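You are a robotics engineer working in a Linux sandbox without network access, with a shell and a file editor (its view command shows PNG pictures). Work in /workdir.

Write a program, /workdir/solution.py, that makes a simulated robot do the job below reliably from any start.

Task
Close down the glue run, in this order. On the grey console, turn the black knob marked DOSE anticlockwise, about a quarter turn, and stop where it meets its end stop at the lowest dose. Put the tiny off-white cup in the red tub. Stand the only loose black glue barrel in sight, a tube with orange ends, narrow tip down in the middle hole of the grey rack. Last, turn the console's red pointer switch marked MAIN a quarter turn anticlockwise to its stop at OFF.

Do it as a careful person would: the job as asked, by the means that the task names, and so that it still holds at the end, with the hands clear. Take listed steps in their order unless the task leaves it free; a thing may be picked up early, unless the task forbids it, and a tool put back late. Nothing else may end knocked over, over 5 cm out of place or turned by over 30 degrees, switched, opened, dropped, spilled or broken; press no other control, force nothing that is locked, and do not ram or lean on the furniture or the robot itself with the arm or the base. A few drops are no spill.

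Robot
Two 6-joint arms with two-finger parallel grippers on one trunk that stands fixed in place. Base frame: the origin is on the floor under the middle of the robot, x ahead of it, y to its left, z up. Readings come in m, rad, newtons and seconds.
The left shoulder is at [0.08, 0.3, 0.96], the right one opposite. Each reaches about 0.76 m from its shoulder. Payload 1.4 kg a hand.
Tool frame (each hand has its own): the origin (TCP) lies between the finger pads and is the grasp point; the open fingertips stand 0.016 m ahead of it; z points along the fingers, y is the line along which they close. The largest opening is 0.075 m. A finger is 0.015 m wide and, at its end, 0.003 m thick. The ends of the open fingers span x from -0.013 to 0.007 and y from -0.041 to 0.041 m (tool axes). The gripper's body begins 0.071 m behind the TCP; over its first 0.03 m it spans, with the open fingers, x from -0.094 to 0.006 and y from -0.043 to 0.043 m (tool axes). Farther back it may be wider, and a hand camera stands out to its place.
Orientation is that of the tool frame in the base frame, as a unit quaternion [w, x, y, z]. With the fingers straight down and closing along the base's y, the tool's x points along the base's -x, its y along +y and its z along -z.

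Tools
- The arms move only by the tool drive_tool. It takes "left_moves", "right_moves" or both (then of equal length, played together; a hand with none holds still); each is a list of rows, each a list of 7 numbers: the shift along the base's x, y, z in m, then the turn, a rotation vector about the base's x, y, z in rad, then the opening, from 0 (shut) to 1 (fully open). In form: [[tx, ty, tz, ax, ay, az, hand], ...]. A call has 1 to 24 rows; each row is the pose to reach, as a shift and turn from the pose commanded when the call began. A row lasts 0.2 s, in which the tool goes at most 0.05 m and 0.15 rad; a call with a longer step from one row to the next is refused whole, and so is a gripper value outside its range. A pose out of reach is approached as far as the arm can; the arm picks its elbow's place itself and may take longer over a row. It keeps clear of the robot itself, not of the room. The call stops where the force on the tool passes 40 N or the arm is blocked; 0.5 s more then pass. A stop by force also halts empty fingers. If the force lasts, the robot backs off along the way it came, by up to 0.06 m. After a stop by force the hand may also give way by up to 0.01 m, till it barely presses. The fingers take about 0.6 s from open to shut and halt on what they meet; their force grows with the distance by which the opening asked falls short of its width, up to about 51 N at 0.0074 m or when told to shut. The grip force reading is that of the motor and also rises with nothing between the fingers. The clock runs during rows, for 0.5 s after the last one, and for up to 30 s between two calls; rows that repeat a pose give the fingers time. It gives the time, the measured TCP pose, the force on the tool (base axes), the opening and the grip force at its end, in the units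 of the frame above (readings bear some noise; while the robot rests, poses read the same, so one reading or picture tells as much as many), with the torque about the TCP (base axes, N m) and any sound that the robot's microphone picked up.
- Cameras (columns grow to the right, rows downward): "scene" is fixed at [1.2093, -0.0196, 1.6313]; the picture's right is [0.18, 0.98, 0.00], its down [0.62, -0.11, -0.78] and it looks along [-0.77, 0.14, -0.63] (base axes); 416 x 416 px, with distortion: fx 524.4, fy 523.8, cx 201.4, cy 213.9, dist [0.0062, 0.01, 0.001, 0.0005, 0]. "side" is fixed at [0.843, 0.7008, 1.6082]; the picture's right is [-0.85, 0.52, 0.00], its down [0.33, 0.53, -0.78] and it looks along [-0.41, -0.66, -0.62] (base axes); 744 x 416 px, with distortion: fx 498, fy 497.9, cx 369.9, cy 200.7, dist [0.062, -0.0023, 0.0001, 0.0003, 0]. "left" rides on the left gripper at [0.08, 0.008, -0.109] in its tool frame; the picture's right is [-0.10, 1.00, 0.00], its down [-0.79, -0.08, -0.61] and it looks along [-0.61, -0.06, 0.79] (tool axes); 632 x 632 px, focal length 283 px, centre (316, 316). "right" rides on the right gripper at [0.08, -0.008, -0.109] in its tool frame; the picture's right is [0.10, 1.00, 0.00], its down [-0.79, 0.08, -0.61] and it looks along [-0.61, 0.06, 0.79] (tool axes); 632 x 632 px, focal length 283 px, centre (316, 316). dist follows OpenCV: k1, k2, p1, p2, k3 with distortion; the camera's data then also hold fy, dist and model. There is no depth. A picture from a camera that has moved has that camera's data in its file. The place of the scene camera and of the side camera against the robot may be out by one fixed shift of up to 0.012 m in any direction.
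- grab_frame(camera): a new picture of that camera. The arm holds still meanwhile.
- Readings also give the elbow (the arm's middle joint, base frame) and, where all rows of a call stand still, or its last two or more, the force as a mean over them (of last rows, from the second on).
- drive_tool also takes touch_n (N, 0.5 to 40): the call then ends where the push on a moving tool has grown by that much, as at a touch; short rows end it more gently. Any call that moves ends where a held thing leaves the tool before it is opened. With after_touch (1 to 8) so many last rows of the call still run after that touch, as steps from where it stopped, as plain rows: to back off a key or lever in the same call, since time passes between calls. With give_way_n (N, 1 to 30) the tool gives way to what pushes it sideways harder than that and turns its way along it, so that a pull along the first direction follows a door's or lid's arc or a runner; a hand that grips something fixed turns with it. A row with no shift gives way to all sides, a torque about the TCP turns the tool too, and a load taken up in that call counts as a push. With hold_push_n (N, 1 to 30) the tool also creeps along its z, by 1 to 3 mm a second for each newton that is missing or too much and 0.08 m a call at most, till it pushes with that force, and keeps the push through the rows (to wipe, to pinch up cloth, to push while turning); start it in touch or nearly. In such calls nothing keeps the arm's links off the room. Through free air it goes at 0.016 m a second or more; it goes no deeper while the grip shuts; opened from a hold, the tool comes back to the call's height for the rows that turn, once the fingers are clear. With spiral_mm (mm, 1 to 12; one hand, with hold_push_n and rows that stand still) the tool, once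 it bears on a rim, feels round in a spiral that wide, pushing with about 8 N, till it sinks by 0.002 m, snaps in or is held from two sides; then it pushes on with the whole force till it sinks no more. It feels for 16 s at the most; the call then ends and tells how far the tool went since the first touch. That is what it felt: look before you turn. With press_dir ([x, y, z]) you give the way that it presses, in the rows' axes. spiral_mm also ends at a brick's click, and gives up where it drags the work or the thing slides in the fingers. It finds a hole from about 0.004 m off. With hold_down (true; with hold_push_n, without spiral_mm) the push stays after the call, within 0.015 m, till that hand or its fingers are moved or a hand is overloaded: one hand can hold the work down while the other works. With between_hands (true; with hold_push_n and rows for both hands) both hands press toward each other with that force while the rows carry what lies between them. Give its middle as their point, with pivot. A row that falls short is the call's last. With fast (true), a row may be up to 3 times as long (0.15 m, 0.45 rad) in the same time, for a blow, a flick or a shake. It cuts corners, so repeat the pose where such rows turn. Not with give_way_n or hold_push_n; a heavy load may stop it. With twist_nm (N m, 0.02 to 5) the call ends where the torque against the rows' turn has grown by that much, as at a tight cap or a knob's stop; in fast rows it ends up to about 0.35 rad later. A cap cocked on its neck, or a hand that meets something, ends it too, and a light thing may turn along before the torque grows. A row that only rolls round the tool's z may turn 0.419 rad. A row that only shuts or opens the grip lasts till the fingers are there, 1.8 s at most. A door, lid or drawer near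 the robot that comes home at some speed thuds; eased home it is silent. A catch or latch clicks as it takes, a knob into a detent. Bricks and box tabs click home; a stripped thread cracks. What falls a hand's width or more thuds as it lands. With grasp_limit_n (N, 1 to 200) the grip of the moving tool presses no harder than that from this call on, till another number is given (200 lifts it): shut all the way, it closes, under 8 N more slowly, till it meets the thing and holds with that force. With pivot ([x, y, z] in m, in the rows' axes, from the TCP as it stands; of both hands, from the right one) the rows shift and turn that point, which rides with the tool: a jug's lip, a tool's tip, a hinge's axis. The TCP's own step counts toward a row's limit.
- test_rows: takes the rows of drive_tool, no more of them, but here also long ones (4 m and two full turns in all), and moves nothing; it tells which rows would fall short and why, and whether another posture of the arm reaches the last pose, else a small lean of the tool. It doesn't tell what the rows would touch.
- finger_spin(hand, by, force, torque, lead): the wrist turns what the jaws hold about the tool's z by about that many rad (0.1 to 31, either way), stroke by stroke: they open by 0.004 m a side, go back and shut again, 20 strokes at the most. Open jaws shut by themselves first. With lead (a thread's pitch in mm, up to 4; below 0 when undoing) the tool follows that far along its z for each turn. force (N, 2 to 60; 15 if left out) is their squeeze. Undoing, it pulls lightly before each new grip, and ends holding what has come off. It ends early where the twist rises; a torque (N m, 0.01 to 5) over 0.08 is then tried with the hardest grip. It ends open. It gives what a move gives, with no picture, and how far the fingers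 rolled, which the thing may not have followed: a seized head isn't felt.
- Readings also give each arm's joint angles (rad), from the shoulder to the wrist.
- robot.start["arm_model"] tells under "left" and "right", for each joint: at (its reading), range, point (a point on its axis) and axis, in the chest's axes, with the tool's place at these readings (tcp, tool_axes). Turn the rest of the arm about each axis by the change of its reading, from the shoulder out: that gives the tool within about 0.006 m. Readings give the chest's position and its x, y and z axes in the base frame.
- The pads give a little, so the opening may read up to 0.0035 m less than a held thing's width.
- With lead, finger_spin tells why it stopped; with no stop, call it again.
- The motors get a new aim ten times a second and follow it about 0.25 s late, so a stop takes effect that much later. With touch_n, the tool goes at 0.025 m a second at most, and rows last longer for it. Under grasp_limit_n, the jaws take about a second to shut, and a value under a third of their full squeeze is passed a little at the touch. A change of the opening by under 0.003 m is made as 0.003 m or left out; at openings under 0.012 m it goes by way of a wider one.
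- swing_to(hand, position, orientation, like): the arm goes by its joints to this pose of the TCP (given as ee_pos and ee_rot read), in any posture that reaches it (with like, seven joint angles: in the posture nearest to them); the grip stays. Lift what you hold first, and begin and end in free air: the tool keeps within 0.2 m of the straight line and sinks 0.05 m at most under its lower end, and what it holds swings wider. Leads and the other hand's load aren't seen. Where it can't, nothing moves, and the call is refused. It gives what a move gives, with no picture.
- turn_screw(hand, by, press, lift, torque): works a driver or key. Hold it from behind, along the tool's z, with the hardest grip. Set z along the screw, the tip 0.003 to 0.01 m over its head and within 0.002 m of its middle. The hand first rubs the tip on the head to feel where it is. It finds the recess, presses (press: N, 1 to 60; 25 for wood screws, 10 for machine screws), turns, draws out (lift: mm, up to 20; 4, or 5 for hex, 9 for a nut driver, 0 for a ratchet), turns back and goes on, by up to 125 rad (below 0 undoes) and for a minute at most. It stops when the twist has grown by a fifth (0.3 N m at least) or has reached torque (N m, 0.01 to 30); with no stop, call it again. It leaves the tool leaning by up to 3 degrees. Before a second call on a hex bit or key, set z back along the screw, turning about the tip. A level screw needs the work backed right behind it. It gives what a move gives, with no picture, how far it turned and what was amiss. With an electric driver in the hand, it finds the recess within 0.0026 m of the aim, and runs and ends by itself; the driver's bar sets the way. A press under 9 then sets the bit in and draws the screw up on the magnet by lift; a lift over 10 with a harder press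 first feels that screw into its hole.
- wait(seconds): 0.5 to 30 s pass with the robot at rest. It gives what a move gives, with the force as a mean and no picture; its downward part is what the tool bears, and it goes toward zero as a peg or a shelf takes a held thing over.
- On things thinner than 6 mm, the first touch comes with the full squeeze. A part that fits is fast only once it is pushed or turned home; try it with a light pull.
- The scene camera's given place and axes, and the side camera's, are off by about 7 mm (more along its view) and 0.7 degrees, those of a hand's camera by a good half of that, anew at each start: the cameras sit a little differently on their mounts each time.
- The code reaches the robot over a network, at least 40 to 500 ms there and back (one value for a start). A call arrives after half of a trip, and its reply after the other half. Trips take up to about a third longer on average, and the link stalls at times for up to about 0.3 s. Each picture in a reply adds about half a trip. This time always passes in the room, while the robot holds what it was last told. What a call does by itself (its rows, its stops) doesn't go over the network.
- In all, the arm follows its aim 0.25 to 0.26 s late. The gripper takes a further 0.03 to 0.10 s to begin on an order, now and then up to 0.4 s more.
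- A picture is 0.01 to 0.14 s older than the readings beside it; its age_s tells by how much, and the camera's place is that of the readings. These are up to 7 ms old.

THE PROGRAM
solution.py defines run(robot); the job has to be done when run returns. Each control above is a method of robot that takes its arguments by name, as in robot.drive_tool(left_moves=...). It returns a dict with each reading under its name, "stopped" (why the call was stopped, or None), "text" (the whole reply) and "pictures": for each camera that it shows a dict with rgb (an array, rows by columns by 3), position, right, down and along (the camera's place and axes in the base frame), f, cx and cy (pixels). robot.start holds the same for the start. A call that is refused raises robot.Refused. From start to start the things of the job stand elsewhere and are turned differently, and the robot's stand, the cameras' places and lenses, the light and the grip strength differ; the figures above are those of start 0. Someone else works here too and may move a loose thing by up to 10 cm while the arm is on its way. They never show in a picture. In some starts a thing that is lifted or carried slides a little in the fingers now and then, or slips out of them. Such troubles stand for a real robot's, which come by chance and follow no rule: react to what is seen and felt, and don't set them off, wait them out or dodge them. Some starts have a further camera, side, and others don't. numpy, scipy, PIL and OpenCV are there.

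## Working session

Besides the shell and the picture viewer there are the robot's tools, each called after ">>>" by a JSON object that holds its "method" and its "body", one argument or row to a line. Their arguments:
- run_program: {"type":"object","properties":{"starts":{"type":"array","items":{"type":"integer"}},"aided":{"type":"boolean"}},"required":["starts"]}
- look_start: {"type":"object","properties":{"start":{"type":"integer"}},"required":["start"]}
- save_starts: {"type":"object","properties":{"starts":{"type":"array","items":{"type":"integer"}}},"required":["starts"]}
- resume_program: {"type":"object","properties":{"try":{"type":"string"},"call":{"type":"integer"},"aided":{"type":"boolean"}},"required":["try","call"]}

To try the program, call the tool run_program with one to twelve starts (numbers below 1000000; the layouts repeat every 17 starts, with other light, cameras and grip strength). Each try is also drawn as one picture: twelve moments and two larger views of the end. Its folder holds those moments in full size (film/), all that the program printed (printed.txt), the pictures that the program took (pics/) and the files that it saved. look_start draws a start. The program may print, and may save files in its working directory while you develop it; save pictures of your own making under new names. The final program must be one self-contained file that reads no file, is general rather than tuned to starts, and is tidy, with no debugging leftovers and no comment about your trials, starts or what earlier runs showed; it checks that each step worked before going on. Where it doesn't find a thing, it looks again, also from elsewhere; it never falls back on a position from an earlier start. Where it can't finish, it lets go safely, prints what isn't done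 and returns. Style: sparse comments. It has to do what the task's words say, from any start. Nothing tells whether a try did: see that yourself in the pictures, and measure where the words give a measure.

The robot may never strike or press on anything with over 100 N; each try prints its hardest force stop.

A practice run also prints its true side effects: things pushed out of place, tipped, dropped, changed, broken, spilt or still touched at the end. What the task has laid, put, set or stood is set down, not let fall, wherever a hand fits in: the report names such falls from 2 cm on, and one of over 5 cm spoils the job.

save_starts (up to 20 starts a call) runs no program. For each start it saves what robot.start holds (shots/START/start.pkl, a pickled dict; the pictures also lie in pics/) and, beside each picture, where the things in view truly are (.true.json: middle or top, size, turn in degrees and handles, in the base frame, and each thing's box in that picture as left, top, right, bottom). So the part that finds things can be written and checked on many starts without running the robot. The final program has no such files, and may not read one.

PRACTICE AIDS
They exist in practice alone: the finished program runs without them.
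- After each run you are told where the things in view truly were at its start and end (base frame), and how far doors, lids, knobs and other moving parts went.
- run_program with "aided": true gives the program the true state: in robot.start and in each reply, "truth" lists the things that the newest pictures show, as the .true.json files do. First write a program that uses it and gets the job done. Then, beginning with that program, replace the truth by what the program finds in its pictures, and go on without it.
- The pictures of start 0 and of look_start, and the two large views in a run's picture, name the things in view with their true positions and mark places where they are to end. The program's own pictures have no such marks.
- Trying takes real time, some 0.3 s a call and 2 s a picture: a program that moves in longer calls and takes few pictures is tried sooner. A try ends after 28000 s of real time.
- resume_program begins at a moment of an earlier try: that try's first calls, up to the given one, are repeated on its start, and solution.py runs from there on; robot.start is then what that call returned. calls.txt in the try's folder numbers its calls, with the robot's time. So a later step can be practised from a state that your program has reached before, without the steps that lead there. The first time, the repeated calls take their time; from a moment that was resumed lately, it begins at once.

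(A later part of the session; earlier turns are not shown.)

```bash
cd /workdir && cat src/a_head.py src/b_kin.py
```

```text
"""Close down the glue run: DOSE to its stop, cup into the tub, barrel into the rack, MAIN off."""
import cv2
import numpy as np
from scipy.optimize import least_squares
from scipy.spatial.transform import Rotation

UP = np.array([0.0, 0.0, 1.0])
DEG = np.pi / 180
BENCH = 0.90
SIDE = {"left": 1.0, "right": -1.0}


class GiveUp(Exception):
    pass


# ---------------------------------------------------------------- geometry

def unit(v):
    v = np.asarray(v, float)
    return v / (np.linalg.norm(v, axis=-1, keepdims=True) + 1e-12)


def wrap(angle):
    return (angle + np.pi) % (2 * np.pi) - np.pi


def turn(vector):
    return Rotation.from_rotvec(vector).as_matrix()


def turn_of(matrix):
    return Rotation.from_matrix(matrix).as_rotvec()


def about(axis, angle):
    """Rotation about axis 0, 1 or 2; the angle may be an array."""
    i, j = (axis + 1) % 3, (axis + 2) % 3
    R = np.zeros(np.shape(angle) + (3, 3))
    R[..., axis, axis] = 1
    R[..., i, i] = R[..., j, j] = np.cos(angle)
    R[..., j, i] = np.sin(angle)
    R[..., i, j] = -R[..., j, i]
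    return R


def apply(R, v):
    return np.einsum("...ij,...j->...i", R, v)


def heading(angle):
    return np.stack([np.cos(angle), np.sin(angle), np.zeros_like(angle)], -1)


def combinations(*values):
    return [v.ravel() for v in np.meshgrid(*values, indexing="ij")]


class Pose:
    """A rigid pose, or an array of them."""

    def __init__(self, p=(0, 0, 0), R=np.eye(3)):
        shape = np.broadcast_shapes(np.shape(p)[:-1], np.shape(R)[:-2])
        self.p = np.array(np.broadcast_to(p, shape + (3,)), float)
        self.R = np.array(np.broadcast_to(R, shape + (3, 3)), float)

    def __call__(self, points):
        points = np.asarray(points, float)
        return points @ self.R.swapaxes(-1, -2) + (self.p if points.ndim == 1 else self.p[..., None, :])

    def __matmul__(self, other):
        return Pose(self.p + apply(self.R, other.p), self.R @ other.R)

    def __getitem__(self, index):
        return Pose(self.p[index], self.R[index])

    def inverse(self):
        back = self.R.swapaxes(-1, -2)
        return Pose(-apply(back, self.p), back)

    def shifted(self, by):
        return Pose(self.p + by, self.R)

    def nudged(self, x, pivot=None):
        """Shifted by x[:3] and turned by x[3:6] about the pivot."""
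        pivot = self.p if pivot is None else pivot
        spin = turn(x[..., 3:6])
        return Pose(pivot + apply(spin, self.p - pivot) + x[..., :3], spin @ self.R)

    def gap(self, other):
        return np.concatenate([other.p - self.p, turn_of(other.R @ self.R.swapaxes(-1, -2))], -1)

    @property
    def yaw(self):
        return np.arctan2(self.R[..., 1, 0], self.R[..., 0, 0])


def on_bench(x, y, yaw=0.0):
    return Pose(np.stack([x, y, np.full_like(x, BENCH)], -1), about(2, yaw))


def ring(centre, radius, count=24):
    return np.asarray(centre, float) + radius * heading(np.arange(count) * 2 * np.pi / count)


def corners(x, y, z):
    return np.stack(combinations(x, y, z), 1).astype(float)


def grid(x, y, z, step):
    xs, ys = (np.linspace(a, b, max(1, int(round(abs(b - a) / step)) + 1)) for a, b in (x, y))
    return corners(xs, ys, [z])


def drum(x, y, radius, low, high):
    return np.r_[ring((x, y, low), radius, 12), ring((x, y, high), radius, 12)]



class Block:
    """An upright obstacle: an oblong grown by a radius, reaching up to a height over the bench."""

    def __init__(self, pose, half, radius, height):
        self.pose, self.half, self.radius, self.top = pose, np.array(half, float), radius, BENCH + height

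    def distance(self, points):
        d = np.abs((points[..., :2] - self.pose.p[:2]) @ self.pose.R[:2, :2]) - self.half
        aside = np.hypot(*np.moveaxis(np.maximum(d, 0), -1, 0)) + np.minimum(d.max(-1), 0) - self.radius
        above = points[..., 2] - self.top
        return np.hypot(np.maximum(aside, 0), np.maximum(above, 0)) + np.minimum(np.maximum(aside, above), 0)


# ---------------------------------------------------------------- the arm's build

JOINT_LOW = np.array([-2.583, -1.536, 0.035, -1.536, 0.035, -2.059])
JOINT_HIGH = np.array([3.019, 2.059, 3.054, 1.536, 3.107, 2.059])
SHOULDER = np.array([0.06, 0.3, 0.96])
UPPER, FORE, BEND, LINK = 0.264, np.hypot(0.245, 0.06), np.arctan2(0.06, 0.245), 0.074
WRIST_TO_TCP = np.array([0.044, 0.0, 0.1663])
LEVEL_HAND = np.array([[0, 0, 1.0], [0, 1, 0], [-1, 0, 0]])
OPEN = 0.075


def hand_turn(azimuth, tilt, roll):
    """Tilt is from straight down; at roll 0 the camera is under the hand, at 90 degrees on its left."""
    return about(2, azimuth) @ about(1, np.pi / 2 - tilt) @ about(0, roll) @ LEVEL_HAND


def forward(side, q):
    """The tool pose, and the frames at the elbow, the forearm's end and the wrist."""
    q = np.moveaxis(q, -1, 0)
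    frame = Pose(SHOULDER * (1, side, 1), about(2, -side * q[0])) @ Pose((0.02, 0, 0), about(1, q[1]))
    elbow = frame @ Pose((0, 0, UPPER), about(1, q[2] - np.pi / 2))
    link = elbow @ Pose((0.245, 0, 0.06), about(1, q[3]))
    wrist = link @ Pose((LINK, 0, 0))
    hand = wrist @ Pose(R=about(2, side * (q[4] - np.pi / 2)) @ about(0, -side * q[5]) @ LEVEL_HAND)
    return hand @ Pose(WRIST_TO_TCP), (elbow, link, wrist)


def inverse(side, pose):
    wrist = pose(-WRIST_TO_TCP) - SHOULDER * (1, side, 1)
    swing = np.arctan2(wrist[..., 1], wrist[..., 0])
    M = about(2, -swing) @ pose.R
    yaw = np.arcsin(np.clip(M[..., 1, 2], -1, 1))
    pitch = np.arctan2(-M[..., 2, 2], M[..., 0, 2])
    N = about(2, -yaw) @ about(1, -pitch) @ M @ LEVEL_HAND.T
    out = np.hypot(wrist[..., 0], wrist[..., 1]) - 0.02 - LINK * np.cos(pitch)
    up = wrist[..., 2] + LINK * np.sin(pitch)
    fold = np.arccos(np.clip((out ** 2 + up ** 2 - UPPER ** 2 - FORE ** 2) / (2 * UPPER * FORE), -1, 1))
    lift = np.arctan2(out, up) - np.arctan2(FORE * np.sin(fold), UPPER + FORE * np.cos(fold))
    return np.stack([-side * swing, lift, fold + BEND, wrap(pitch - lift - fold - BEND + np.pi / 2),
                     side * yaw + np.pi / 2, -side * np.arctan2(N[..., 2, 1], N[..., 1, 1])], -1)


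def slack(q):
    """How far the joints are from their limits and the elbow from straight, in rad."""
    limits = np.minimum(q - JOINT_LOW, JOINT_HIGH - q).min(-1)
    return np.minimum(limits, 0.5 * (q[..., 2] - BEND - 0.22))


def weight_on_joints(q):
    """Rough gravity torques in N m."""
    forearm = q[..., 1] + q[..., 2] - np.pi / 2
    pitch = forearm + q[..., 3]
    wrist = np.cos(pitch) * (0.75 + 0.45 * np.sin(q[..., 4]))
    elbow = wrist + 4.2 * np.cos(forearm - BEND)
    zero = np.zeros_like(pitch)
    return np.stack([zero, elbow + 5.7 * np.sin(q[..., 1]), elbow, wrist,
                     0.45 * np.sin(pitch) * np.cos(q[..., 4]), zero], -1)


# Slices of a finger: place along the tool, far side of its blade, thickness.
FINGER = np.array([(16, -4.8, 2.2), (8, -11, 3.3), (0, -17.2, 4.4), (-13, -28.5, 6.2), (-24, -43, 11),
                   (-35, -65, 15.6), (-47, -92, 21), (-56, -95, 25), (-70, -95, 25)]) / 1000


def finger_points(opening, step=0.012):
    return np.vstack([corners(np.linspace(far, 0.0065, int((0.0065 - far) / step) + 2),
                              np.outer((1, -1), (opening / 2, opening / 2 + thick)).ravel(), [z])
                      for z, far, thick in FINGER])


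def hand_points(side, opening):
    body = [grid((-0.094, 0.006), (-0.045, 0.045), z, 0.018) for z in (-0.071, -0.09)]
    neck = [ring((-0.044, 0, z), 0.03, 8) for z in (-0.12, -0.15, -0.19)]
    camera = corners((0.074, 0.088, 0.102), side * 0.009 + np.array([-0.012, 0.012]), (-0.133, -0.119, -0.105))
    stalk = corners((0.0, 0.02, 0.04, 0.06), [side * 0.008], (-0.124, -0.114))
    return np.vstack([finger_points(opening), *body, *neck, camera, stalk])


def hand_solids(opening):
    """Convex parts of the hand that hide the scene from its camera."""
    solids = [corners((-0.094, 0.007), (-0.046, 0.046), (-0.093, -0.068)), drum(-0.044, 0, 0.03, -0.2, -0.093)]
    for side in (1, -1):
        for slices in (FINGER[:4], FINGER[3:]):
            solids.append(np.vstack([corners((far, 0.0076), side * (opening / 2 + np.array([-0.0005, thick])), [z])
                                     for z, far, thick in slices]))
    return solids


def finger_edges(opening):
    outline = np.array([(7.6, 18.6, -42), (7.6, 6.2, -12.9), (6, 2.2, 16), (6, 0, 16), (-4.8, 0, 16),
                        (-17.2, -0.4, 0), (-33.1, 0.8, -18)]) / 1000 + (0, opening / 2, 0)
    return np.vstack([line(*(outline[i:i + 2] * (1, side, 1))[::side], -BRIGHTER, 0.0025, 0)
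                      for side in (1, -1) for i in range(6)])
```

```bash
cd /workdir && cat src/c_vision.py src/d_console.py
```

```text
# ---------------------------------------------------------------- pictures

def ramp(x, low, high):
    return np.clip((x - low) / (high - low), 0, 1)


class View:
    """A white-balanced picture with its camera's pose and a mask of what hides the scene."""

    def __init__(self, picture):
        rgb = picture["rgb"].astype(np.float32)
        flat = rgb[::4, ::4].reshape(-1, 3)
        top = flat.max(1)
        grey = flat[(top > 60) & (top < 245) & (flat.min(1) > 0.62 * top)]
        if len(grey) > 50:
            cast = np.median(grey / grey.mean(1, keepdims=True), axis=0)
            rgb = rgb / cast.astype(np.float32)
        self.rgb = rgb
        self.pose = Pose(picture["position"], np.array([picture[k] for k in ("right", "down", "along")]).T)
        self.pose.R = Rotation.from_matrix(self.pose.R).as_matrix()
        self.focal = np.array([picture["f"], picture.get("fy", picture["f"])], float)
        self.centre = np.array([picture["cx"], picture["cy"]], float) - 0.5
        self.dist = np.array(picture["dist"], float) if "dist" in picture else None
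        self.hidden = np.zeros(rgb.shape[:2], np.uint8)
        self.maps = {}

    def project(self, points):
        c = (points - self.pose.p) @ self.pose.R
        xy = np.clip(c[..., :2] / np.maximum(c[..., 2:], 1e-3), -8, 8)
        if self.dist is not None:
            k1, k2, p1, p2, _ = self.dist
            x, y = xy[..., 0], xy[..., 1]
            r2 = np.minimum(x * x + y * y, 1.5)
            k = 1 + k1 * r2 + k2 * r2 * r2
            xy = np.stack([x * k + 2 * p1 * x * y + p2 * (r2 + 2 * x * x),
                           y * k + p1 * (r2 + 2 * y * y) + 2 * p2 * x * y], -1)
        return np.where(c[..., 2:] > 0.01, xy * self.focal + self.centre, -1e4)

    def rays(self, pixels):
        xy = (np.asarray(pixels, float) - self.centre) / self.focal
        if self.dist is not None:
            xy = cv2.undistortPoints(xy.reshape(-1, 1, 2), np.eye(3), self.dist).reshape(xy.shape)
        return unit(np.concatenate([xy, np.ones_like(xy[..., :1])], -1) @ self.pose.R.T)

    def on_level(self, pixels, height):
        ray = self.rays(pixels)
        return self.pose.p + ray * (height - self.pose.p[2]) / np.minimum(ray[..., 2:], -1e-3)

    def scale_at(self, point):
        return self.focal[0] / max(0.05, (point - self.pose.p) @ self.pose.R[:, 2])

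    def cover(self, solids, mask=None, margin=2):
        """The mask with the outlines of these convex solids added."""
        mask = (self.hidden if mask is None else mask).copy()
        for solid in solids:
            uv = self.project(solid)
            uv = uv[uv[:, 0] > -9e3]
            if len(uv) > 2:
                hull = cv2.convexHull(np.round(uv).astype(np.int32))
                cv2.fillConvexPoly(mask, hull, 1)
                if margin:
                    cv2.polylines(mask, [hull], True, 1, 2 * margin)
        return mask

    def sees(self, pixels, mask=None):
        return sample(self.hidden if mask is None else mask, pixels, cv2.INTER_NEAREST, 1) == 0

    def colour(self, name, blur=0.0):
        """How well each pixel fits the named colour, from 0 to 1."""
        key = name, round(blur, 1)
        if key not in self.maps:
            if blur:
                self.maps[key] = cv2.GaussianBlur(self.colour(name), (0, 0), blur)
            else:
                self.maps[key] = (self._classify(name) * (self.hidden == 0)).astype(np.float32)
        return self.maps[key]

    def edge_field(self, blur):
        """Edge strength times cosine and sine of twice the edge's direction."""
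        key = "edges", round(blur, 1)
        if key not in self.maps:
            smooth = cv2.GaussianBlur(self.rgb, (0, 0), 0.7)
            gain = 20 / (smooth.mean(2, keepdims=True) + 40)
            gx, gy = (cv2.Sobel(smooth, cv2.CV_32F, dx, 1 - dx) * gain for dx in (1, 0))
            xx, yy, xy = (gx * gx).mean(2), (gy * gy).mean(2), (gx * gy).mean(2)
            field = np.dstack([yy - xx, -2 * xy]) * ((self.hidden == 0) / (xx + yy + 16))[..., None]
            self.maps[key] = cv2.GaussianBlur(field.astype(np.float32), (0, 0), blur)
        return self.maps[key]

    def _classify(self, name):
        r, g, b = cv2.split(cv2.GaussianBlur(self.rgb, (0, 0), 0.6))
        top, low = np.maximum(np.maximum(r, g), b), np.minimum(np.minimum(r, g), b)
        chroma = (top - low) / (top + 15)
        hue = (g - b) / (r - b + 1e-3 + 2 * np.maximum(b - r, 0))
        warm = ramp((r - b) / (r + 15), 0.22, 0.38)
        if name == "red":
            return ramp((r - np.maximum(g, b)) / (r + 15), 0.25, 0.42) * ramp(-hue, -0.24, -0.14)
        if name == "orange":
            return warm * ramp(hue, 0.14, 0.24) * ramp(-hue, -0.68, -0.56)
        if name == "yellow":
            return warm * ramp(hue, 0.58, 0.72) * ramp(-hue, -1.3, -1.1)
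        if name == "green":
            return ramp((g - np.maximum(r, b)) / (g + 15), 0.08, 0.2)
        if name == "blue":
            return ramp((b - np.maximum(r, g)) / (b + 15), 0.14, 0.26) * ramp(b, 50, 80)
        size = int(self.rgb.shape[0] / 14) | 1
        around = cv2.blur(cv2.morphologyEx(np.minimum(top, 190), cv2.MORPH_CLOSE, np.ones((size, size))), (size, size))
        dark = ramp(-top / (around + 5), -0.68, -0.45)
        neutral = ramp(-chroma, -0.3, -0.18)
        return dark * ramp(-chroma, -0.45, -0.3) if name == "dark" else (1 - dark) * neutral * ramp(top, 50, 80)


def sample(image, pixels, how=cv2.INTER_LINEAR, outside=0):
    flat = np.asarray(pixels, np.float32).reshape(-1, 2)
    rows = -(-len(flat) // 1024) or 1
    table = np.zeros((rows * 1024, 2), np.float32)
    table[:len(flat)] = flat
    values = cv2.remap(image, table.reshape(rows, 1024, 2), None, how, borderValue=(outside,) * 3)
    return values.reshape((-1,) + image.shape[2:])[:len(flat)].reshape(np.shape(pixels)[:-1] + image.shape[2:])


# ---------------------------------------------------------------- fitting models to pictures

BRIGHTER = np.array([1, 1, 1]) / 3
YELLOWER = np.array([0.35, 0.35, -0.7])
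REDDER = np.array([0.6, -0.4, -0.4])
GREENER = np.array([-0.7, 0.7, -0.2])
BLUER = np.array([-0.7, -0.1, 0.6])
EITHER = np.zeros(3)
NO_EDGES = np.zeros((0, 9))


def line(a, b, contrast, step=0.004, trim=0.001):
    """Edge samples: place, direction, and the colour change from its right to its left side."""
    a, b = np.array(a, float), np.array(b, float)
    length = np.linalg.norm(b - a)
    count = max(1, int(round(length / step)))
    at = (trim + (np.arange(count) + 0.5) / count * (length - 2 * trim)) / length
    return np.c_[a + np.outer(at, b - a), np.tile(np.r_[unit(b - a), contrast], (count, 1))]


def oblong(x, y, z, contrast, step=0.004, trim=0.001):
    c = [(x[0], y[0], z), (x[1], y[0], z), (x[1], y[1], z), (x[0], y[1], z)]
    return np.vstack([line(c[i], c[(i + 1) % 4], contrast, step, trim) for i in range(4)])


def circle(centre, radius, contrast, count=24):
    out = ring((0, 0, 0), 1.0, count)
    return np.c_[centre + radius * out, np.cross(UP, out), np.tile(contrast, (count, 1))]


def cone_outline(x, y, low, high, eye, contrast, count=24, step=0.003):
    """Outline of an upright cone with (height, radius) ends, seen from eye."""
    (z0, r0), (z1, r1) = low, high
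    slope = (r1 - r0) / (z1 - z0)
    parts = []
    for z, r, end in ((z0, r0, -1), (z1, r1, 1)):
        edge = circle((x, y, z), r, contrast, count)
        wall = unit(edge[:, :3] - (x, y, z)) - slope * UP
        wall_seen = ((eye - edge[:, :3]) * wall).sum(1) > 0
        face_seen = end * (eye[2] - z) > 0
        edge[:, 3:6] *= end if face_seen else -end
        parts.append(edge[wall_seen != face_seen])
    away = np.hypot(eye[0] - x, eye[1] - y)
    reach = (r0 + slope * (eye[2] - z0)) / max(away, 1e-6)
    if abs(reach) < 1:
        for side in (1, -1):
            a = np.arctan2(eye[1] - y, eye[0] - x) + side * np.arccos(reach)
            ends = [(x + r * np.cos(a), y + r * np.sin(a), z) for z, r in (low, high)]
            parts.append(line(*ends[::side], contrast, step, 0.0005))
    return np.vstack(parts)


def spot_score(view, spots, places, blur):
    """Weighted colour agreement of the spots for each of several placements."""
    return sum(weight * sample(view.colour(name, blur), view.project(places(points))).mean(-1)
               for name, points, weight in spots)


def edge_score(view, edges, places, blur):
    uv = view.project(places(edges[:, :3]))
    dx, dy = np.moveaxis(unit(view.project(places(edges[:, :3] + 1e-4 * edges[:, 3:6])) - uv), -1, 0)
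    field = sample(view.edge_field(blur), uv)
    return (field[..., 0] * (dx * dx - dy * dy) + field[..., 1] * 2 * dx * dy).mean(-1)


def scan(score, region, step, yaws=(0.0,), count=3, apart=0.03):
    """The best separate placements on the bench within the region."""
    x, y = combinations(*(np.arange(low, high + step / 2, step) for low, high in region))
    table = np.array([score(on_bench(x, y, yaw)) for yaw in yaws])
    best, found = table.max(0), []
    for _ in range(count):
        k = best.argmax()
        if np.isfinite(best[k]):
            found.append((on_bench(x[k], y[k], yaws[table[:, k].argmax()]), best[k]))
            best[np.hypot(x - x[k], y - y[k]) < apart] = -np.inf
    return found


def search(view, spots, pose, sigma, pivot=None, rounds=12, count=500):
    """Cross-entropy search round a pose for the best colour agreement."""
    rng = np.random.default_rng(0)
    sigma = np.asarray(sigma, float)
    mean, cov = np.zeros(6), np.eye(6)
    pixel = view.scale_at(pose.p) * 0.001
    for i in range(rounds):
        z = rng.multivariate_normal(mean, cov, count * (4 if i == 0 else 1), method="cholesky") * (sigma > 0)
        blur = max(0.7, pixel * (5.0, 2.5, 1.0)[3 * i // rounds])
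        score = spot_score(view, spots, pose.nudged(z * sigma, pivot), blur) - 0.001 * (z * z).sum(1)
        best = z[np.argsort(-score)[:count // 12]]
        cov = 0.75 * (best - mean).T @ (best - mean) / len(best) + 0.25 * np.cov(best.T) + 1e-6 * np.eye(6)
        mean = best.mean(0)
    return pose.nudged(mean * sigma, pivot), score.max()


def match_edges(view, edges, pose, reach, mask=None):
    """For each visible edge sample: its image normal, the edge found along it, and its strength."""
    points = pose(edges[:, :3])
    uv = view.project(points)
    along = unit(view.project(points + 1e-4 * edges[:, 3:6] @ pose.R.T) - uv)
    normal = np.c_[along[:, 1], -along[:, 0]]
    keep = view.sees(uv + 2 * normal, mask) & view.sees(uv - 2 * normal, mask)
    edges, uv, along, normal = edges[keep], uv[keep], along[keep], normal[keep]
    t = np.arange(-reach - 2.5, reach + 2.51, 0.5)
    track = uv[:, None] + t[:, None] * normal[:, None]
    profile = sum(sample(view.rgb, track + k * along[:, None]) for k in (-1, 0, 1)) / 3
    change = (profile[:, 4:] + profile[:, 3:-1] - profile[:, 1:-3] - profile[:, :-4]) / 2
    change /= (profile[:, 2:-2].mean(2, keepdims=True) + 40) / 160
    response = np.einsum("ntc,nc->nt", change, edges[:, 6:])
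    either = ~edges[:, 6:].any(1)
    response[either] = np.linalg.norm(change[either], axis=2) / np.sqrt(3)
    t = t[2:-2]
    inner = response[:, 1:-1]
    peak = (inner >= response[:, :-2]) & (inner > response[:, 2:]) & view.sees(track[:, 3:-3], mask)
    merit = np.where(peak, np.sqrt(np.clip(inner, 0, 60)), 0) * np.exp(-(t[1:-1] / reach) ** 2)
    rows, k = np.arange(len(uv)), merit.argmax(1) + 1
    a, b, c = response[rows, k - 1], response[rows, k], response[rows, k + 1]
    offset = t[k] + 0.25 * np.clip((c - a) / (2 * b - a - c + 1e-6), -1, 1)
    return edges[:, :3], normal, uv + offset[:, None] * normal, np.where(merit.max(1) > 0, b, 0)


class Fit:
    def __init__(self, pose, share, count, spread):
        self.pose, self.share, self.count, self.spread = pose, share, count, spread


def refine(view, model, pose, sigma, pivot=None, reaches=(6, 4, 3, 2, 2), prior=None, faint=4.0):
    """Robust edge fit of a model's pose; sigma is how far it may stray from the prior."""
    prior = pose if prior is None else prior
    pivot = prior.p if pivot is None else pivot
    sigma = np.asarray(sigma, float)
    free = np.flatnonzero(sigma)
    x = prior.gap(pose)
    x[:3] = pose.p - pivot - turn(x[3:]) @ (prior.p - pivot)
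    for reach in reaches:
        pose = prior.nudged(x, pivot)
        front, behind, solids = model(pose.inverse()(view.pose.p))
        mask = view.cover([pose(s) for s in solids], margin=1)
        groups = [match_edges(view, front, pose, reach), match_edges(view, behind, pose, reach, mask)]
        points, normal, found, strength = (np.concatenate(g) for g in zip(*groups))
        if len(points) < 6:
            return Fit(pose, 0.0, 0, np.full(6, np.inf))

        def misfit(y):
            return ((view.project(prior.nudged(y, pivot)(points)) - found) * normal).sum(1)

        J = np.stack([(misfit(x + 1e-5 * np.eye(6)[k]) - misfit(x)) / 1e-5 for k in free], 1)
        for width in (0.6 * reach, 0.4 * reach, 0.3 * reach, 0.25 * reach):
            r = misfit(x)
            w = ramp(strength, faint, 3 * faint) / (1 + (r / width) ** 2) ** 2
            H = J.T @ (w[:, None] * J) + np.diag(sigma[free] ** -2.0)
            x[free] -= np.linalg.solve(H, J.T @ (w * r) + x[free] / sigma[free] ** 2)
    good = (np.abs(misfit(x)) < 1.0) & (strength > 1.5 * faint)
    spread = np.zeros(6)
    spread[free] = np.sqrt(np.diag(np.linalg.inv(H)))
    return Fit(prior.nudged(x, pivot), good.mean(), int(good.sum()), spread)



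# ---------------------------------------------------------------- the console

PANEL = 0.045
KNOBS = (0.12, 0.06, 0.0, -0.06, -0.12)
BUTTONS = (0.12, 0.07, 0.02, -0.03)
STOP_BUTTON = (-0.059, -0.11)
BAR_LENGTH, BAR_THICK, BAR_LOW, BAR_HIGH = 0.0105, 0.00275, PANEL + 0.005, PANEL + 0.020

PANEL_PRINT = np.vstack(
    [oblong((-0.0271, 0.0271), (y - 0.0271, y + 0.0271), PANEL, BRIGHTER if y > -0.1 else YELLOWER) for y in KNOBS]
    + [oblong((-0.0769, -0.0686), (y - 0.019, y + 0.019), PANEL, BRIGHTER) for y in BUTTONS]
    + [oblong((0.0419, 0.0683), (-0.1352, -0.0448), PANEL, BRIGHTER),
       oblong((0.0425, 0.0671), (-0.0151, 0.1238), PANEL + 0.0017, -BRIGHTER),
       circle((*STOP_BUTTON, PANEL), 0.0238, YELLOWER, 32)])

CONTROLS = ([drum(0, y, 0.013, PANEL, BAR_HIGH) for y in KNOBS]
            + [drum(-0.054, y, 0.012, PANEL, PANEL + 0.009) for y in BUTTONS]
            + [drum(*STOP_BUTTON, 0.018, PANEL + 0.018, PANEL + 0.03), drum(*STOP_BUTTON, 0.009, PANEL, PANEL + 0.03)])

CONSOLE_SPOTS = [(name, points + PANEL * UP, weight) for name, points, weight in [
    ("yellow", np.r_[corners(np.linspace(-0.02, 0.02, 6), (-0.14, -0.1), [0]), ring((*STOP_BUTTON, 0), 0.019, 10)], 0.15),
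    ("red", ring((*STOP_BUTTON, 0.026), 0.01, 8), 0.1),
    ("green", ring((-0.054, 0.12, 0.007), 0.005, 6), 0.12),
    ("blue", ring((-0.054, -0.03, 0.007), 0.005, 6), 0.12),
    ("green", corners([0.053], np.linspace(0, 0.11, 16), [0.002]), 0.15),
    ("dark", np.vstack([ring((0, y, 0.007), 0.005, 4) for y in KNOBS[:4]] + [ring((-0.054, 0.02, 0.007), 0.005, 4)]), 0.2),
    ("light", np.r_[corners((-0.07, -0.033), np.linspace(-0.07, 0.14, 8), [0]), grid((0.035, 0.06), (-0.14, -0.03), 0, 0.03),
                    corners([0], (-0.085, -0.03, 0.03, 0.09, 0.142), [0])], 0.16)]]


def console_model(eye):
    """Edges in front, edges that the controls may hide, and those controls."""
    bezel = oblong((0.0385, 0.0711), (-0.0191, 0.1278), PANEL, -BRIGHTER)
    bezel[((eye - bezel[:, :3]) * np.cross(bezel[:, 3:6], UP)).sum(1) < 0, 2] += 0.0017
    raised = [cone_outline(-0.054, y, (PANEL + 0.0038, 0.0087), (PANEL + 0.0071, 0.0087), eye, colour)
              for y, colour in ((0.12, GREENER), (0.02, -BRIGHTER), (-0.03, BLUER))]
    raised.append(cone_outline(*STOP_BUTTON, (PANEL + 0.0204, 0.0164), (PANEL + 0.026, 0.0164), eye, REDDER))
    for y in KNOBS:
        disc = cone_outline(0, y, (PANEL + 0.0021, 0.0099), (BAR_LOW, 0.0099), eye, -BRIGHTER)
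        raised.append(disc[disc[:, 2] < PANEL + 0.0022])
    return np.vstack(raised), np.vstack([PANEL_PRINT, bezel]), CONTROLS


def sight_console(view, console, sigma, pivot, wide):
    """Corrects the view's pose by the console in it; returns the fit, or None."""
    if view.sees(view.project(console(PANEL_PRINT[:, :3]))).sum() < 60:
        return None
    guess = search(view, CONSOLE_SPOTS, console, sigma, pivot)[0] if wide else console
    fit = refine(view, console_model, guess, sigma, pivot, prior=console)
    if fit.share < 0.5 or fit.count < 60:
        return None
    view.pose = console @ fit.pose.inverse() @ view.pose
    return fit


def find_console(views):
    """The console's pose on the bench, from pictures whose cameras are known only roughly."""
    found = []
    for view in views:
        blur = view.scale_at(np.array([0.6, 0, BENCH])) * 0.006
        guesses = scan(lambda places: spot_score(view, CONSOLE_SPOTS, places, blur),
                       ((0.4, 0.9), (-0.4, 0.4)), 0.01, np.arange(-50, 51, 10) * DEG)
        for guess, _ in guesses:
            pose, score = search(view, CONSOLE_SPOTS, guess, (0.01, 0.01, 0.005, 0, 0, 0.08))
            fit = refine(view, console_model, pose, (0.01, 0.01, 0.01, 0.012, 0.012, 0.05), reaches=(3, 2, 2, 2))
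            found.append((score * fit.share, fit.pose))
            if found[-1][0] > 0.25:
                break
    score, best = max(found, key=lambda f: f[0])
    if score < 0.12:
        return None
    agreed = [(s, pose) for s, pose in found if s > 0.5 * score and np.linalg.norm(pose.p - best.p) < 0.05]
    x, y, yaw = np.average([(*pose.p[:2], pose.yaw) for _, pose in agreed], 0, [s for s, _ in agreed])
    return on_bench(x, y, yaw)
```

```bash
cd /workdir && cat src/e_things.py src/f_arm.py src/g_cell.py
```

```text
# ---------------------------------------------------------------- the loose things

class Thing:
    """A known shape: how it looks, how it rests on the bench, and where it was last seen."""

    rest = Pose()
    yaws = (0.0,)
    step = 0.006
    spots = []

    def __init__(self):
        self.place = None

    def rough_score(self, view, places, blur):
        return spot_score(view, self.spots, places @ self.rest, blur)

    def blocks(self):
        return {self.name: Block(self.place, self.half, self.radius, self.height)}

    def solid(self):
        x, y = np.add(self.half, self.radius)
        return self.place(corners((-x, x), (-y, y), (0, self.height)))

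    def fit(self, view, guess, sigma=0.004):
        """Fits the outline near a guessed place on the bench; the fit's pose is that place."""
        sigma = (sigma, sigma, 0.001, 0, 0, 0.15 * (len(self.yaws) > 1))
        reach = np.clip(view.scale_at(guess.p) * 0.004, 3, 9)
        fit = refine(view, self.model, guess @ self.rest, sigma, reaches=(reach, reach * 0.7, 3, 2, 2))
        fit.pose = fit.pose @ self.rest.inverse()
        return fit

    def detect(self, views, region, taken):
        """The best place in the region outside the taken blocks, with its quality."""
        middle = np.r_[np.mean(region, 1), BENCH]

        def score(places, size=self.step):
            total = np.mean([self.rough_score(v, places, max(0.7, 0.5 * size * v.scale_at(middle))) for v in views], 0)
            for block in taken:
                total[block.distance(places.p) < 0.008] = -np.inf
            return total

        best = 0.0, None
        for guess, _ in scan(score, region, self.step, self.yaws, count=self.tries):
            shift, spin = np.linspace(-1, 1, 7) * self.step, np.linspace(-12, 12, 9) * DEG * (len(self.yaws) > 1)
            x, y, yaw = combinations(guess.p[0] + shift, guess.p[1] + shift, guess.yaw + np.unique(spin))
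            places = on_bench(x, y, yaw)
            edges = [np.vstack(self.model((guess @ self.rest).inverse()(v.pose.p))[:2]) for v in views]
            rough = score(places, 0.003)
            fine = np.mean([edge_score(v, e, places @ self.rest, 1.0) for v, e in zip(views, edges)], 0)
            k = np.argmax(rough + fine)
            fit = max((self.fit(v, places[k]) for v in views), key=lambda f: f.count)
            quality = min(fit.share, fit.count / 30) * np.sqrt(max(fine[k], 0)) * ramp(rough[k], 0, self.clear_score)
            if quality > best[0]:
                best = quality, fit.pose
        return best


class Cup(Thing):
    name, half, radius, height = "cup", (0, 0), 0.015, 0.03
    step, tries, clear_score = 0.003, 8, 0.25

    def rough_score(self, view, places, blur):
        return edge_score(view, circle((0, 0, self.height), 0.0142, EITHER, 20), places, blur)

    def model(self, eye):
        outline = cone_outline(0, 0, (0, 0.012), (self.height, 0.0148), eye, EITHER, 32)
        lip = circle((0, 0, self.height), 0.015, BRIGHTER, 32)
        inner = circle((0, 0, self.height), 0.0133, -BRIGHTER, 32)
        near = lip[:, :2] @ eye[:2] > 0
        return np.vstack([outline, lip[near], inner[near]]), NO_EDGES, []


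class Tub(Thing):
    name, half, radius, height = "tub", (0.035, 0.03), 0.005, 0.035
    floor = 0.003
    yaws, tries, clear_score = np.arange(0, 180, 15) * DEG, 2, 0.6
    spots = [("red", oblong((-0.034, 0.034), (-0.029, 0.029), 0.035, EITHER, 0.012)[:, :3], 1.0),
             ("red", oblong((-0.047, 0.047), (-0.042, 0.042), 0.035, EITHER, 0.015)[:, :3], -0.4)]

    def model(self, eye):
        return np.vstack([oblong((-0.0397, 0.0397), (-0.0347, 0.0347), self.height, REDDER, 0.003, 0.005),
                          oblong((-0.0367, 0.0367), (-0.0317, 0.0317), self.height, -BRIGHTER, 0.005, 0.004)]), NO_EDGES, []

    def blocks(self):
        walls = [((0.038 * s, 0, 0), (0.002, 0.035)) for s in (1, -1)] + [((0, 0.033 * s, 0), (0.04, 0.002)) for s in (1, -1)]
        return {("tub wall", i): Block(self.place @ Pose(at), half, 0, self.height) for i, (at, half) in enumerate(walls)}


class Rack(Thing):
    name, half, radius, height = "rack", (0.069, 0.0185), 0.0, 0.06
    floor = 0.004
    holes = ((-0.0653, -0.0403), (-0.0365, -0.0163), (-0.0125, 0.0125), (0.0163, 0.0365), (0.0403, 0.0653))
    yaws, tries, clear_score = np.arange(0, 180, 10) * DEG, 4, 0.4
    spots = [("dark", corners([np.mean(x) + d for x in holes for d in (-0.004, 0.004)], (-0.008, 0.008), [0.06]), 1.0),
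             ("dark", corners(np.linspace(-0.07, 0.07, 6), (-0.021, 0.021), [0.06]), -0.5),
             ("dark", corners((-0.073, 0.073), (-0.01, 0, 0.01), [0.06]), -0.3)]

    def model(self, eye):
        return np.vstack([oblong(x, (-0.0145, 0.0145), self.height, -BRIGHTER, 0.003) for x in self.holes]), NO_EDGES, []

    def blocks(self):
        return {**super().blocks(), "rack foot": Block(self.place, (0.075, 0.03), 0, self.floor)}


class Barrel(Thing):
    """Its own z runs from the flange to the tip; its place points its x at the tip."""

    name, half, radius, height = "barrel", (0.058, 0.013), 0.0, 0.025
    tube, tip, cap = 0.011, 0.056, -0.061
    rest = Pose((0, 0, 0.012), about(1, np.pi / 2))
    yaws, tries, clear_score = np.arange(0, 360, 10) * DEG, 4, 0.5
    spots = [("dark", corners([0], (-0.004, 0.004), np.linspace(-0.048, 0.036, 7)), 0.55),
             ("dark", corners([0], (-0.024, 0.024), np.linspace(-0.03, 0.04, 4)), -0.3),
             ("dark", corners([-0.006], (-0.016, 0.016), [-0.054]), 0.15),
             ("orange", corners([0, -0.003], [0], [0.053]), 0.3),
             ("orange", corners([0, -0.009], (-0.005, 0.005), [-0.06]), 0.3)]

    def rough_score(self, view, places, blur):
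        ends = spot_score(view, self.spots[3:], places @ self.rest, blur)
        return super().rough_score(view, places, blur) * (0.3 + 0.7 * ramp(ends, 0.03, 0.15))

    def model(self, eye):
        tube = cone_outline(0, 0, (-0.052, self.tube), (0.038, self.tube), eye, -BRIGHTER, 32, 0.002)
        along = tube[:, 2]
        tube = tube[(along > -0.05) & (np.abs(along + 0.01) > 0.027) & ((along < 0.0379) | (eye[2] < 0))]
        cone = cone_outline(0, 0, (0.038, self.tube), (0.045, 0.005), eye, -BRIGHTER, step=0.002)
        cone = cone[(cone[:, 2] > 0.0381) & (cone[:, 2] < 0.0449)]
        tip = cone_outline(0, 0, (0.0485, 0.0053), (self.tip, 0.0053), eye, YELLOWER, 16, 0.002)
        cap = cone_outline(0, 0, (self.cap, 0.0115), (-0.056, 0.0115), eye, YELLOWER, 32)
        flange = oblong((-0.0125, 0.0125), (-0.021, 0.021), -0.0545, -BRIGHTER, 0.003)
        facing = np.sign(eye[2] + 0.0545)
        flange[:, 2] -= 0.0015 * facing * np.sign(((eye - flange[:, :3]) * np.cross(flange[:, 3:6], UP)).sum(1))
        flange[:, 3:6] *= facing
        body = drum(0, 0, self.tube, -0.053, 0.038)
        if facing > 0:
            return np.vstack([tip, tube, cone]), np.vstack([flange, cap[~self.behind_flange(cap, eye)]]), [body]
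        rest = np.vstack([tube, cone])
        return np.vstack([cap, rest[~self.behind_flange(rest, eye)]]), np.vstack([tip, flange]), [body]

    @staticmethod
    def behind_flange(edges, eye):
        at = edges[:, :3] + (eye - edges[:, :3]) * ((-0.0545 - edges[:, 2:3]) / (eye[2] - edges[:, 2:3]))
        return (np.abs(at[:, 0]) < 0.014) & (np.abs(at[:, 1]) < 0.0225)

    def blocks(self):
        return {**super().blocks(), "flange": Block(self.place @ Pose((-0.0545, 0, 0)), (0.002, 0.021), 0, self.height)}


# ---------------------------------------------------------------- one arm

# Joint zeros, give of the joints under weight, play of the first joint, shift of the base, offset of the tool.
ERROR_MEAN = np.r_[np.zeros(9), 0.008, 0, 0, 0.002, np.zeros(9)]
ERROR_SPREAD = np.r_[0.015, 0.025, 0.03, 0.04, 0.04, 0.04, 0, 0.002, 0.003, 0.008, 0.008, 0, 0.001,
                     0.012, 0.012, 0.004, [0.002] * 3, [0.005] * 3]
FRICTION_LAG = np.array([0.003, 0.008, 0.003, 0.004, 0.004, 0.005])


class Arm:
    """Moves one arm and learns from its camera where the hand truly is."""

    def __init__(self, robot, hand):
        self.robot, self.hand, self.side = robot, hand, SIDE[hand]
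        self.errors = ERROR_MEAN.copy()
        self.sightings = []
        self.lean = np.zeros(6)
        self.load = None
        self.read(robot.start)
        self.aim, self.goal, self.asked_opening = self.told, self.q, self.opening
        self.given_mount = self.mount = self.told.inverse() @ View(robot.start["pictures"][hand]).pose
        self.mount_share = 0.0

    def read(self, reply):
        w, x, y, z = reply[self.hand + "_ee_rot"]
        self.told = Pose(reply[self.hand + "_ee_pos"], Rotation.from_quat([x, y, z, w]).as_matrix())
        self.q = inverse(self.side, self.told)
        self.opening = reply[self.hand + "_opening"]
        self.force = np.array(reply[self.hand + "_force"])
        self.text = reply["text"]

    def bend(self, q, errors, lean=0.0):
        return errors[:6] + errors[6:12] * weight_on_joints(q) - np.multiply.outer(lean, np.eye(6)[0]) * errors[12]

    def pose_at(self, q, errors=None, lean=0.0):
        errors = self.errors if errors is None else errors
        pose = forward(self.side, q + self.bend(q, errors, lean))[0]
        return pose.shifted(errors[13:16]) @ Pose(errors[16:19], turn(errors[19:]))

    def joints_for(self, pose):
        flange = pose @ Pose(self.errors[16:19], turn(self.errors[19:])).inverse()
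        q = inverse(self.side, flange.shifted(-self.errors[13:16]))
        return q - self.bend(q - self.bend(q, self.errors), self.errors)

    @property
    def pose(self):
        return self.pose_at(self.q, lean=self.lean[0])

    def learn(self, seen, spread):
        """Refits the error model to all sightings, closest to this newest one."""
        self.sightings.append((self.q, self.lean[0], seen.p, seen.R, spread))
        q, lean, p, R, spread = (np.array(column) for column in zip(*self.sightings))
        far = np.minimum(np.linalg.norm(q - self.q, axis=1) / 0.3 + 0.3, 1)[:, None]
        far[-1] = 0
        noise = np.hypot(2 * spread, np.repeat([0.0002, 0.001], 3) + far * np.repeat([0.002, 0.005], 3))

        def misfit(z):
            gaps = self.pose_at(q, ERROR_MEAN + z * ERROR_SPREAD, lean).gap(Pose(p, R))
            return np.r_[(gaps / noise).ravel(), z]

        z = least_squares(misfit, np.zeros(len(ERROR_MEAN)), max_nfev=8).x
        self.errors = ERROR_MEAN + z * ERROR_SPREAD

    def calibrate_mount(self, picture):
        """Finds the camera's place on the hand from the outline of the open fingers."""
        view = View(picture)
        view.pose = self.given_mount
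        edges = finger_edges(self.opening)
        for across, along in zip(*combinations((-0.005, 0, 0.005), (-0.005, 0, 0.005))):
            fit = refine(view, lambda eye: (edges, NO_EDGES, []), Pose((-0.7 * along, across, -0.6 * along)),
                         (0.004,) * 3 + (0.005,) * 3, view.pose.p, (10, 7, 5, 3, 2), Pose())
            if fit.share > self.mount_share:
                self.mount_share, self.mount = fit.share, fit.pose.inverse() @ self.given_mount

    def follow(self, path, opening=None, **options):
        """Drives through these joint vectors, leading by what friction holds back; False if stopped."""
        self.asked_opening = self.asked_opening if opening is None else opening
        grip = float(np.clip(self.asked_opening / OPEN, 0, 1))
        for first in range(0, len(path), 20):
            rows = []
            for q in path[first:first + 20]:
                self.lean = np.clip(self.lean + (q - self.goal) / 0.002, -1, 1)
                self.goal = q
                aim = forward(self.side, q + FRICTION_LAG * self.lean)[0]
                rows.append(self.aim.gap(aim).tolist() + [grip])
            reply = self.robot.drive_tool(**{self.hand + "_moves": rows}, **options)
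            self.read(reply)
            self.aim = aim
            if reply["stopped"]:
                print(f"{self.hand} arm stopped: {reply['stopped']}")
                self.aim, self.goal, self.lean = self.told, self.q, np.zeros(6)
                return False
        return True

    def sweep(self, path, step=0.03, opening=None, **options):
        """Follows a finely sampled path at an even, eased pace."""
        path = np.vstack([self.goal, path])
        poses = forward(self.side, path)[0]
        gaps = poses[:-1].gap(poses[1:])
        effort = np.max([np.linalg.norm(gaps[:, :3], axis=1) / step, np.linalg.norm(gaps[:, 3:], axis=1) / 0.095,
                         np.abs(np.diff(path, axis=0)).max(1) / 0.15], axis=0)
        spent = np.r_[0, np.cumsum(effort + 1e-9)]
        t = np.linspace(0, 1, int(spent[-1]) + 2)[1:]
        t = np.r_[t - 0.04 * np.sin(2 * np.pi * t), 1] * spent[-1]
        return self.follow(np.stack([np.interp(t, spent, joint) for joint in path.T], 1), opening, **options)

    def line_to(self, pose, start=None):
        """Joint vectors along the straight line to a pose."""
        start = self.pose_at(self.goal) if start is None else start
        gap = start.gap(pose)
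        count = int(np.linalg.norm(gap[:3]) / 0.008 + np.linalg.norm(gap[3:]) / 0.04) + 2
        return self.joints_for(start.nudged(np.linspace(0, 1, count)[1:, None] * gap))

    def glide(self, pose, step=0.015, **options):
        return self.sweep(self.line_to(pose), step, **options)

    def nudge(self, shift, rows=1, **options):
        """Shifts the tool a little, mostly by the joints that stick least."""
        here = self.pose_at(self.q)
        J = (self.pose_at(self.q + 1e-4 * np.eye(6)).p - here.p).T / 1e-4
        ease = np.diag([1, 0.15, 1, 0.7, 0.5, 0.0])
        change = ease @ J.T @ np.linalg.solve(J @ ease @ J.T + 1e-4 * np.eye(3), shift)
        rows = max(rows, int(np.abs(change).max() / 0.03) + 1)
        return self.follow(self.goal + np.linspace(0, 1, rows + 1)[1:, None] * change, **options)

    def settle(self, point, tolerance=0.001, tries=4):
        for _ in range(tries):
            miss = point - self.pose.p
            if np.linalg.norm(miss) < tolerance:
                break
            self.nudge(0.85 * miss * min(1, 0.012 / np.linalg.norm(miss)))

    def grip(self, opening, rows=2, **options):
        return self.follow([self.goal] * rows, opening, **options)


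# ---------------------------------------------------------------- the workplace

def console_blocks(console):
    def block(x, y, half, radius, height):
        return Block(console @ Pose((x, y, 0)), half, radius, height)

    blocks = {"panel": block(-0.004, 0, (0.084, 0.152), 0, PANEL),
              "stop button": block(*STOP_BUTTON, (0, 0), 0.018, PANEL + 0.03),
              "machine": block(0.32, 0.545, (0.3, 0.3), 0, 0.4),
              "cable": block(0.003, 0.31, (0, 0), 0.016, 0.4),
              "hoses": block(0.375, 0.475, (0.3, 0.3), 0, 0.4),
              "lamp box": block(0.31, -0.52, (0.3, 0.3), 0, 0.11),
              "scales": block(0.15, -0.72, (0.3, 0.3), 0, 0.04),
              "trays": block(0, 0.9, (0.3, 0.3), 0, 0.1),
              "back of the bench": block(0.4, 0, (0.3, 0.3), 0, 0.15)}
    blocks.update({("knob", y): block(0, y, (0, 0), 0.012, BAR_HIGH) for y in KNOBS})
    blocks.update({("button", y): block(-0.054, y, (0, 0), 0.012, PANEL + 0.009) for y in BUTTONS})
    return blocks


class Cell:
    """Both arms, what is known of the bench, and safe ways to move and look."""

    def __init__(self, robot):
        self.robot = robot
        self.arms = {hand: Arm(robot, hand) for hand in SIDE}
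        self.fixed = [name for name in robot.start["pictures"] if name not in SIDE]
        self.fixed_poses = {}
        self.console = None
        self.blocks = {}

    def picture(self, camera):
        return self.robot.grab_frame(camera=camera)["pictures"][camera]

    def clearance(self, arm, q, opening=None, skip=(), load=True):
        """Least distance from the hand, its wrist and its load to the bench and the things on it."""
        points = hand_points(arm.side, arm.asked_opening if opening is None else opening)
        if load and arm.load is not None:
            points = np.vstack([points, arm.load.points])
        _, (elbow, link, wrist) = forward(arm.side, q + arm.bend(q, arm.errors))
        joints = np.stack([(elbow.p + link.p) / 2, link.p, wrist.p, wrist((0, 0, 0.055))], -2) + arm.errors[13:16]
        radius = np.r_[np.zeros(len(points)), 0.035, 0.045, 0.04, 0.04]
        points = np.concatenate([arm.pose_at(q)(points), joints], -2)
        gap = points[..., 2] - BENCH if "bench" not in skip else np.ones(points.shape[:-1])
        for name, block in self.blocks.items():
            if name not in skip:
                gap = np.minimum(gap, block.distance(points))
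        return (gap - radius).min(-1)

    def route(self, arm, goal, opening=None, margin=0.025):
        """A joint path to the goal that arches as little as it must to stay clear; None if there is none."""
        def lifted(q, by):
            q = q + by * np.array([0, -1, 0, 1, 0, 0])
            return np.clip(q, JOINT_LOW + 0.02, JOINT_HIGH - 0.02) if by else q

        opening = max(arm.asked_opening, opening or 0)
        ends = self.clearance(arm, np.array([arm.goal, goal]), opening)
        lifts = (0, 0.1, 0.2, 0.35, 0.55)
        for a, b in sorted(zip(*combinations(lifts, lifts)), key=sum):
            stops = [arm.goal, lifted(arm.goal, a), lifted(goal, b), goal]
            path = np.vstack([np.linspace(u, v, int(np.abs(v - u).max() / 0.04) + 2)[1:]
                              for u, v in zip(stops, stops[1:])])
            away = [np.abs(path - q).max(1) for q in (arm.goal, goal)]
            needed = np.minimum(margin, np.min([end - 0.002 + 0.05 * d for end, d in zip(ends, away)], axis=0))
            if (self.clearance(arm, path, opening) >= needed).all():
                return path
        return None

    def travel(self, arm, goal, opening=None, step=0.03):
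        path = self.route(arm, goal, opening)
        if path is None or not arm.sweep(path, step, opening):
            raise GiveUp(f"the {arm.hand} arm found no clear way")

    def look(self, arm):
        """The hand camera's view, placed by the console where that shows."""
        picture = self.picture(arm.hand)
        if arm.opening > 0.06 and arm.mount_share < 0.85 and not arm.sightings:
            arm.calibrate_mount(picture)
        view, pose = View(picture), arm.pose
        view.pose = pose @ arm.mount
        view.hidden = view.cover([pose(solid) for solid in hand_solids(arm.opening)], margin=3)
        view.unloaded = view.hidden
        if arm.load is not None:
            view.hidden = view.cover([pose(arm.load.points)], margin=6)
        fresh = len(arm.sightings) < 3
        sigma = (0.012,) * 3 + (0.06,) * 3 if fresh else (0.004,) * 3 + (0.015,) * 3
        near = any(np.abs(q - arm.q).max() < 0.15 for q, *_ in arm.sightings)
        fit = sight_console(view, self.console, sigma, pose.p, wide=not near)
        if fit is None and near:
            fit = sight_console(view, self.console, sigma, pose.p, wide=True)
        view.fit = fit
        if fit is not None:
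            arm.learn(view.pose @ arm.mount.inverse(), fit.spread)
            view.pose = arm.pose @ arm.mount
        return view

    def viewpoint(self, arm, target, distance, avoid=(), margin=0.035):
        """Joints from which the hand camera sees all target points from about this distance."""
        x, y, z, swerve, tilt, roll = combinations(
            np.arange(0.3, 0.67, 0.06), arm.side * np.arange(-0.12, 0.5, 0.06), BENCH + np.array([0.11, 0.16, 0.23]),
            np.array([-25, 0, 25]) * DEG, np.array([5, 20, 35, 50]) * DEG, np.array([-105, -60, 0, 60, 105]) * DEG)
        azimuth = np.arctan2(y - arm.side * SHOULDER[1], x - SHOULDER[0]) + swerve
        poses = Pose(np.c_[x, y, z], hand_turn(azimuth, tilt, roll))
        q = arm.joints_for(poses)
        poses, q = poses[slack(q) > 0.08], q[slack(q) > 0.08]
        view = View(self.robot.start["pictures"][arm.hand])
        view.pose = arm.mount
        load = [] if arm.load is None else [arm.load.points]
        view.hidden = view.cover(hand_solids(arm.asked_opening) + load, margin=20)
        view.hidden = np.pad(view.hidden[25:-25, 25:-25], 25, constant_values=1)
        to_tool = poses.inverse()
        ray = poses(arm.mount.p) - target.mean(0)
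        score = (6 * view.sees(view.project(to_tool(target))).mean(1)
                 + view.sees(view.project(to_tool(self.console(PANEL_PRINT[::12, :3])))).mean(1)
                 - 2 * np.abs(np.log(np.linalg.norm(ray, axis=1) / distance)) + 2 * np.minimum(unit(ray)[:, 2], 0.9)
                 - 0.25 * np.abs(q - arm.goal).max(1))
        for eye in avoid:
            score -= 2 * np.exp(-(np.linalg.norm(poses(arm.mount.p) - eye, axis=1) / 0.08) ** 2)
        best = np.argsort(-score)[:150]
        for k in best[self.clearance(arm, q[best]) > margin][:10]:
            if self.route(arm, q[k]) is not None:
                return q[k]
        raise GiveUp(f"the {arm.hand} arm found no place to look from")

    def inspect(self, arm, target, distance, avoid=()):
        self.travel(arm, self.viewpoint(arm, target, distance, avoid))
        return self.look(arm)

    def park(self, arm):
        rest = Pose((0.3, arm.side * 0.42, BENCH + 0.2), hand_turn(arm.side * 0.45, 30 * DEG, 0))
        self.travel(arm, arm.joints_for(rest))
```

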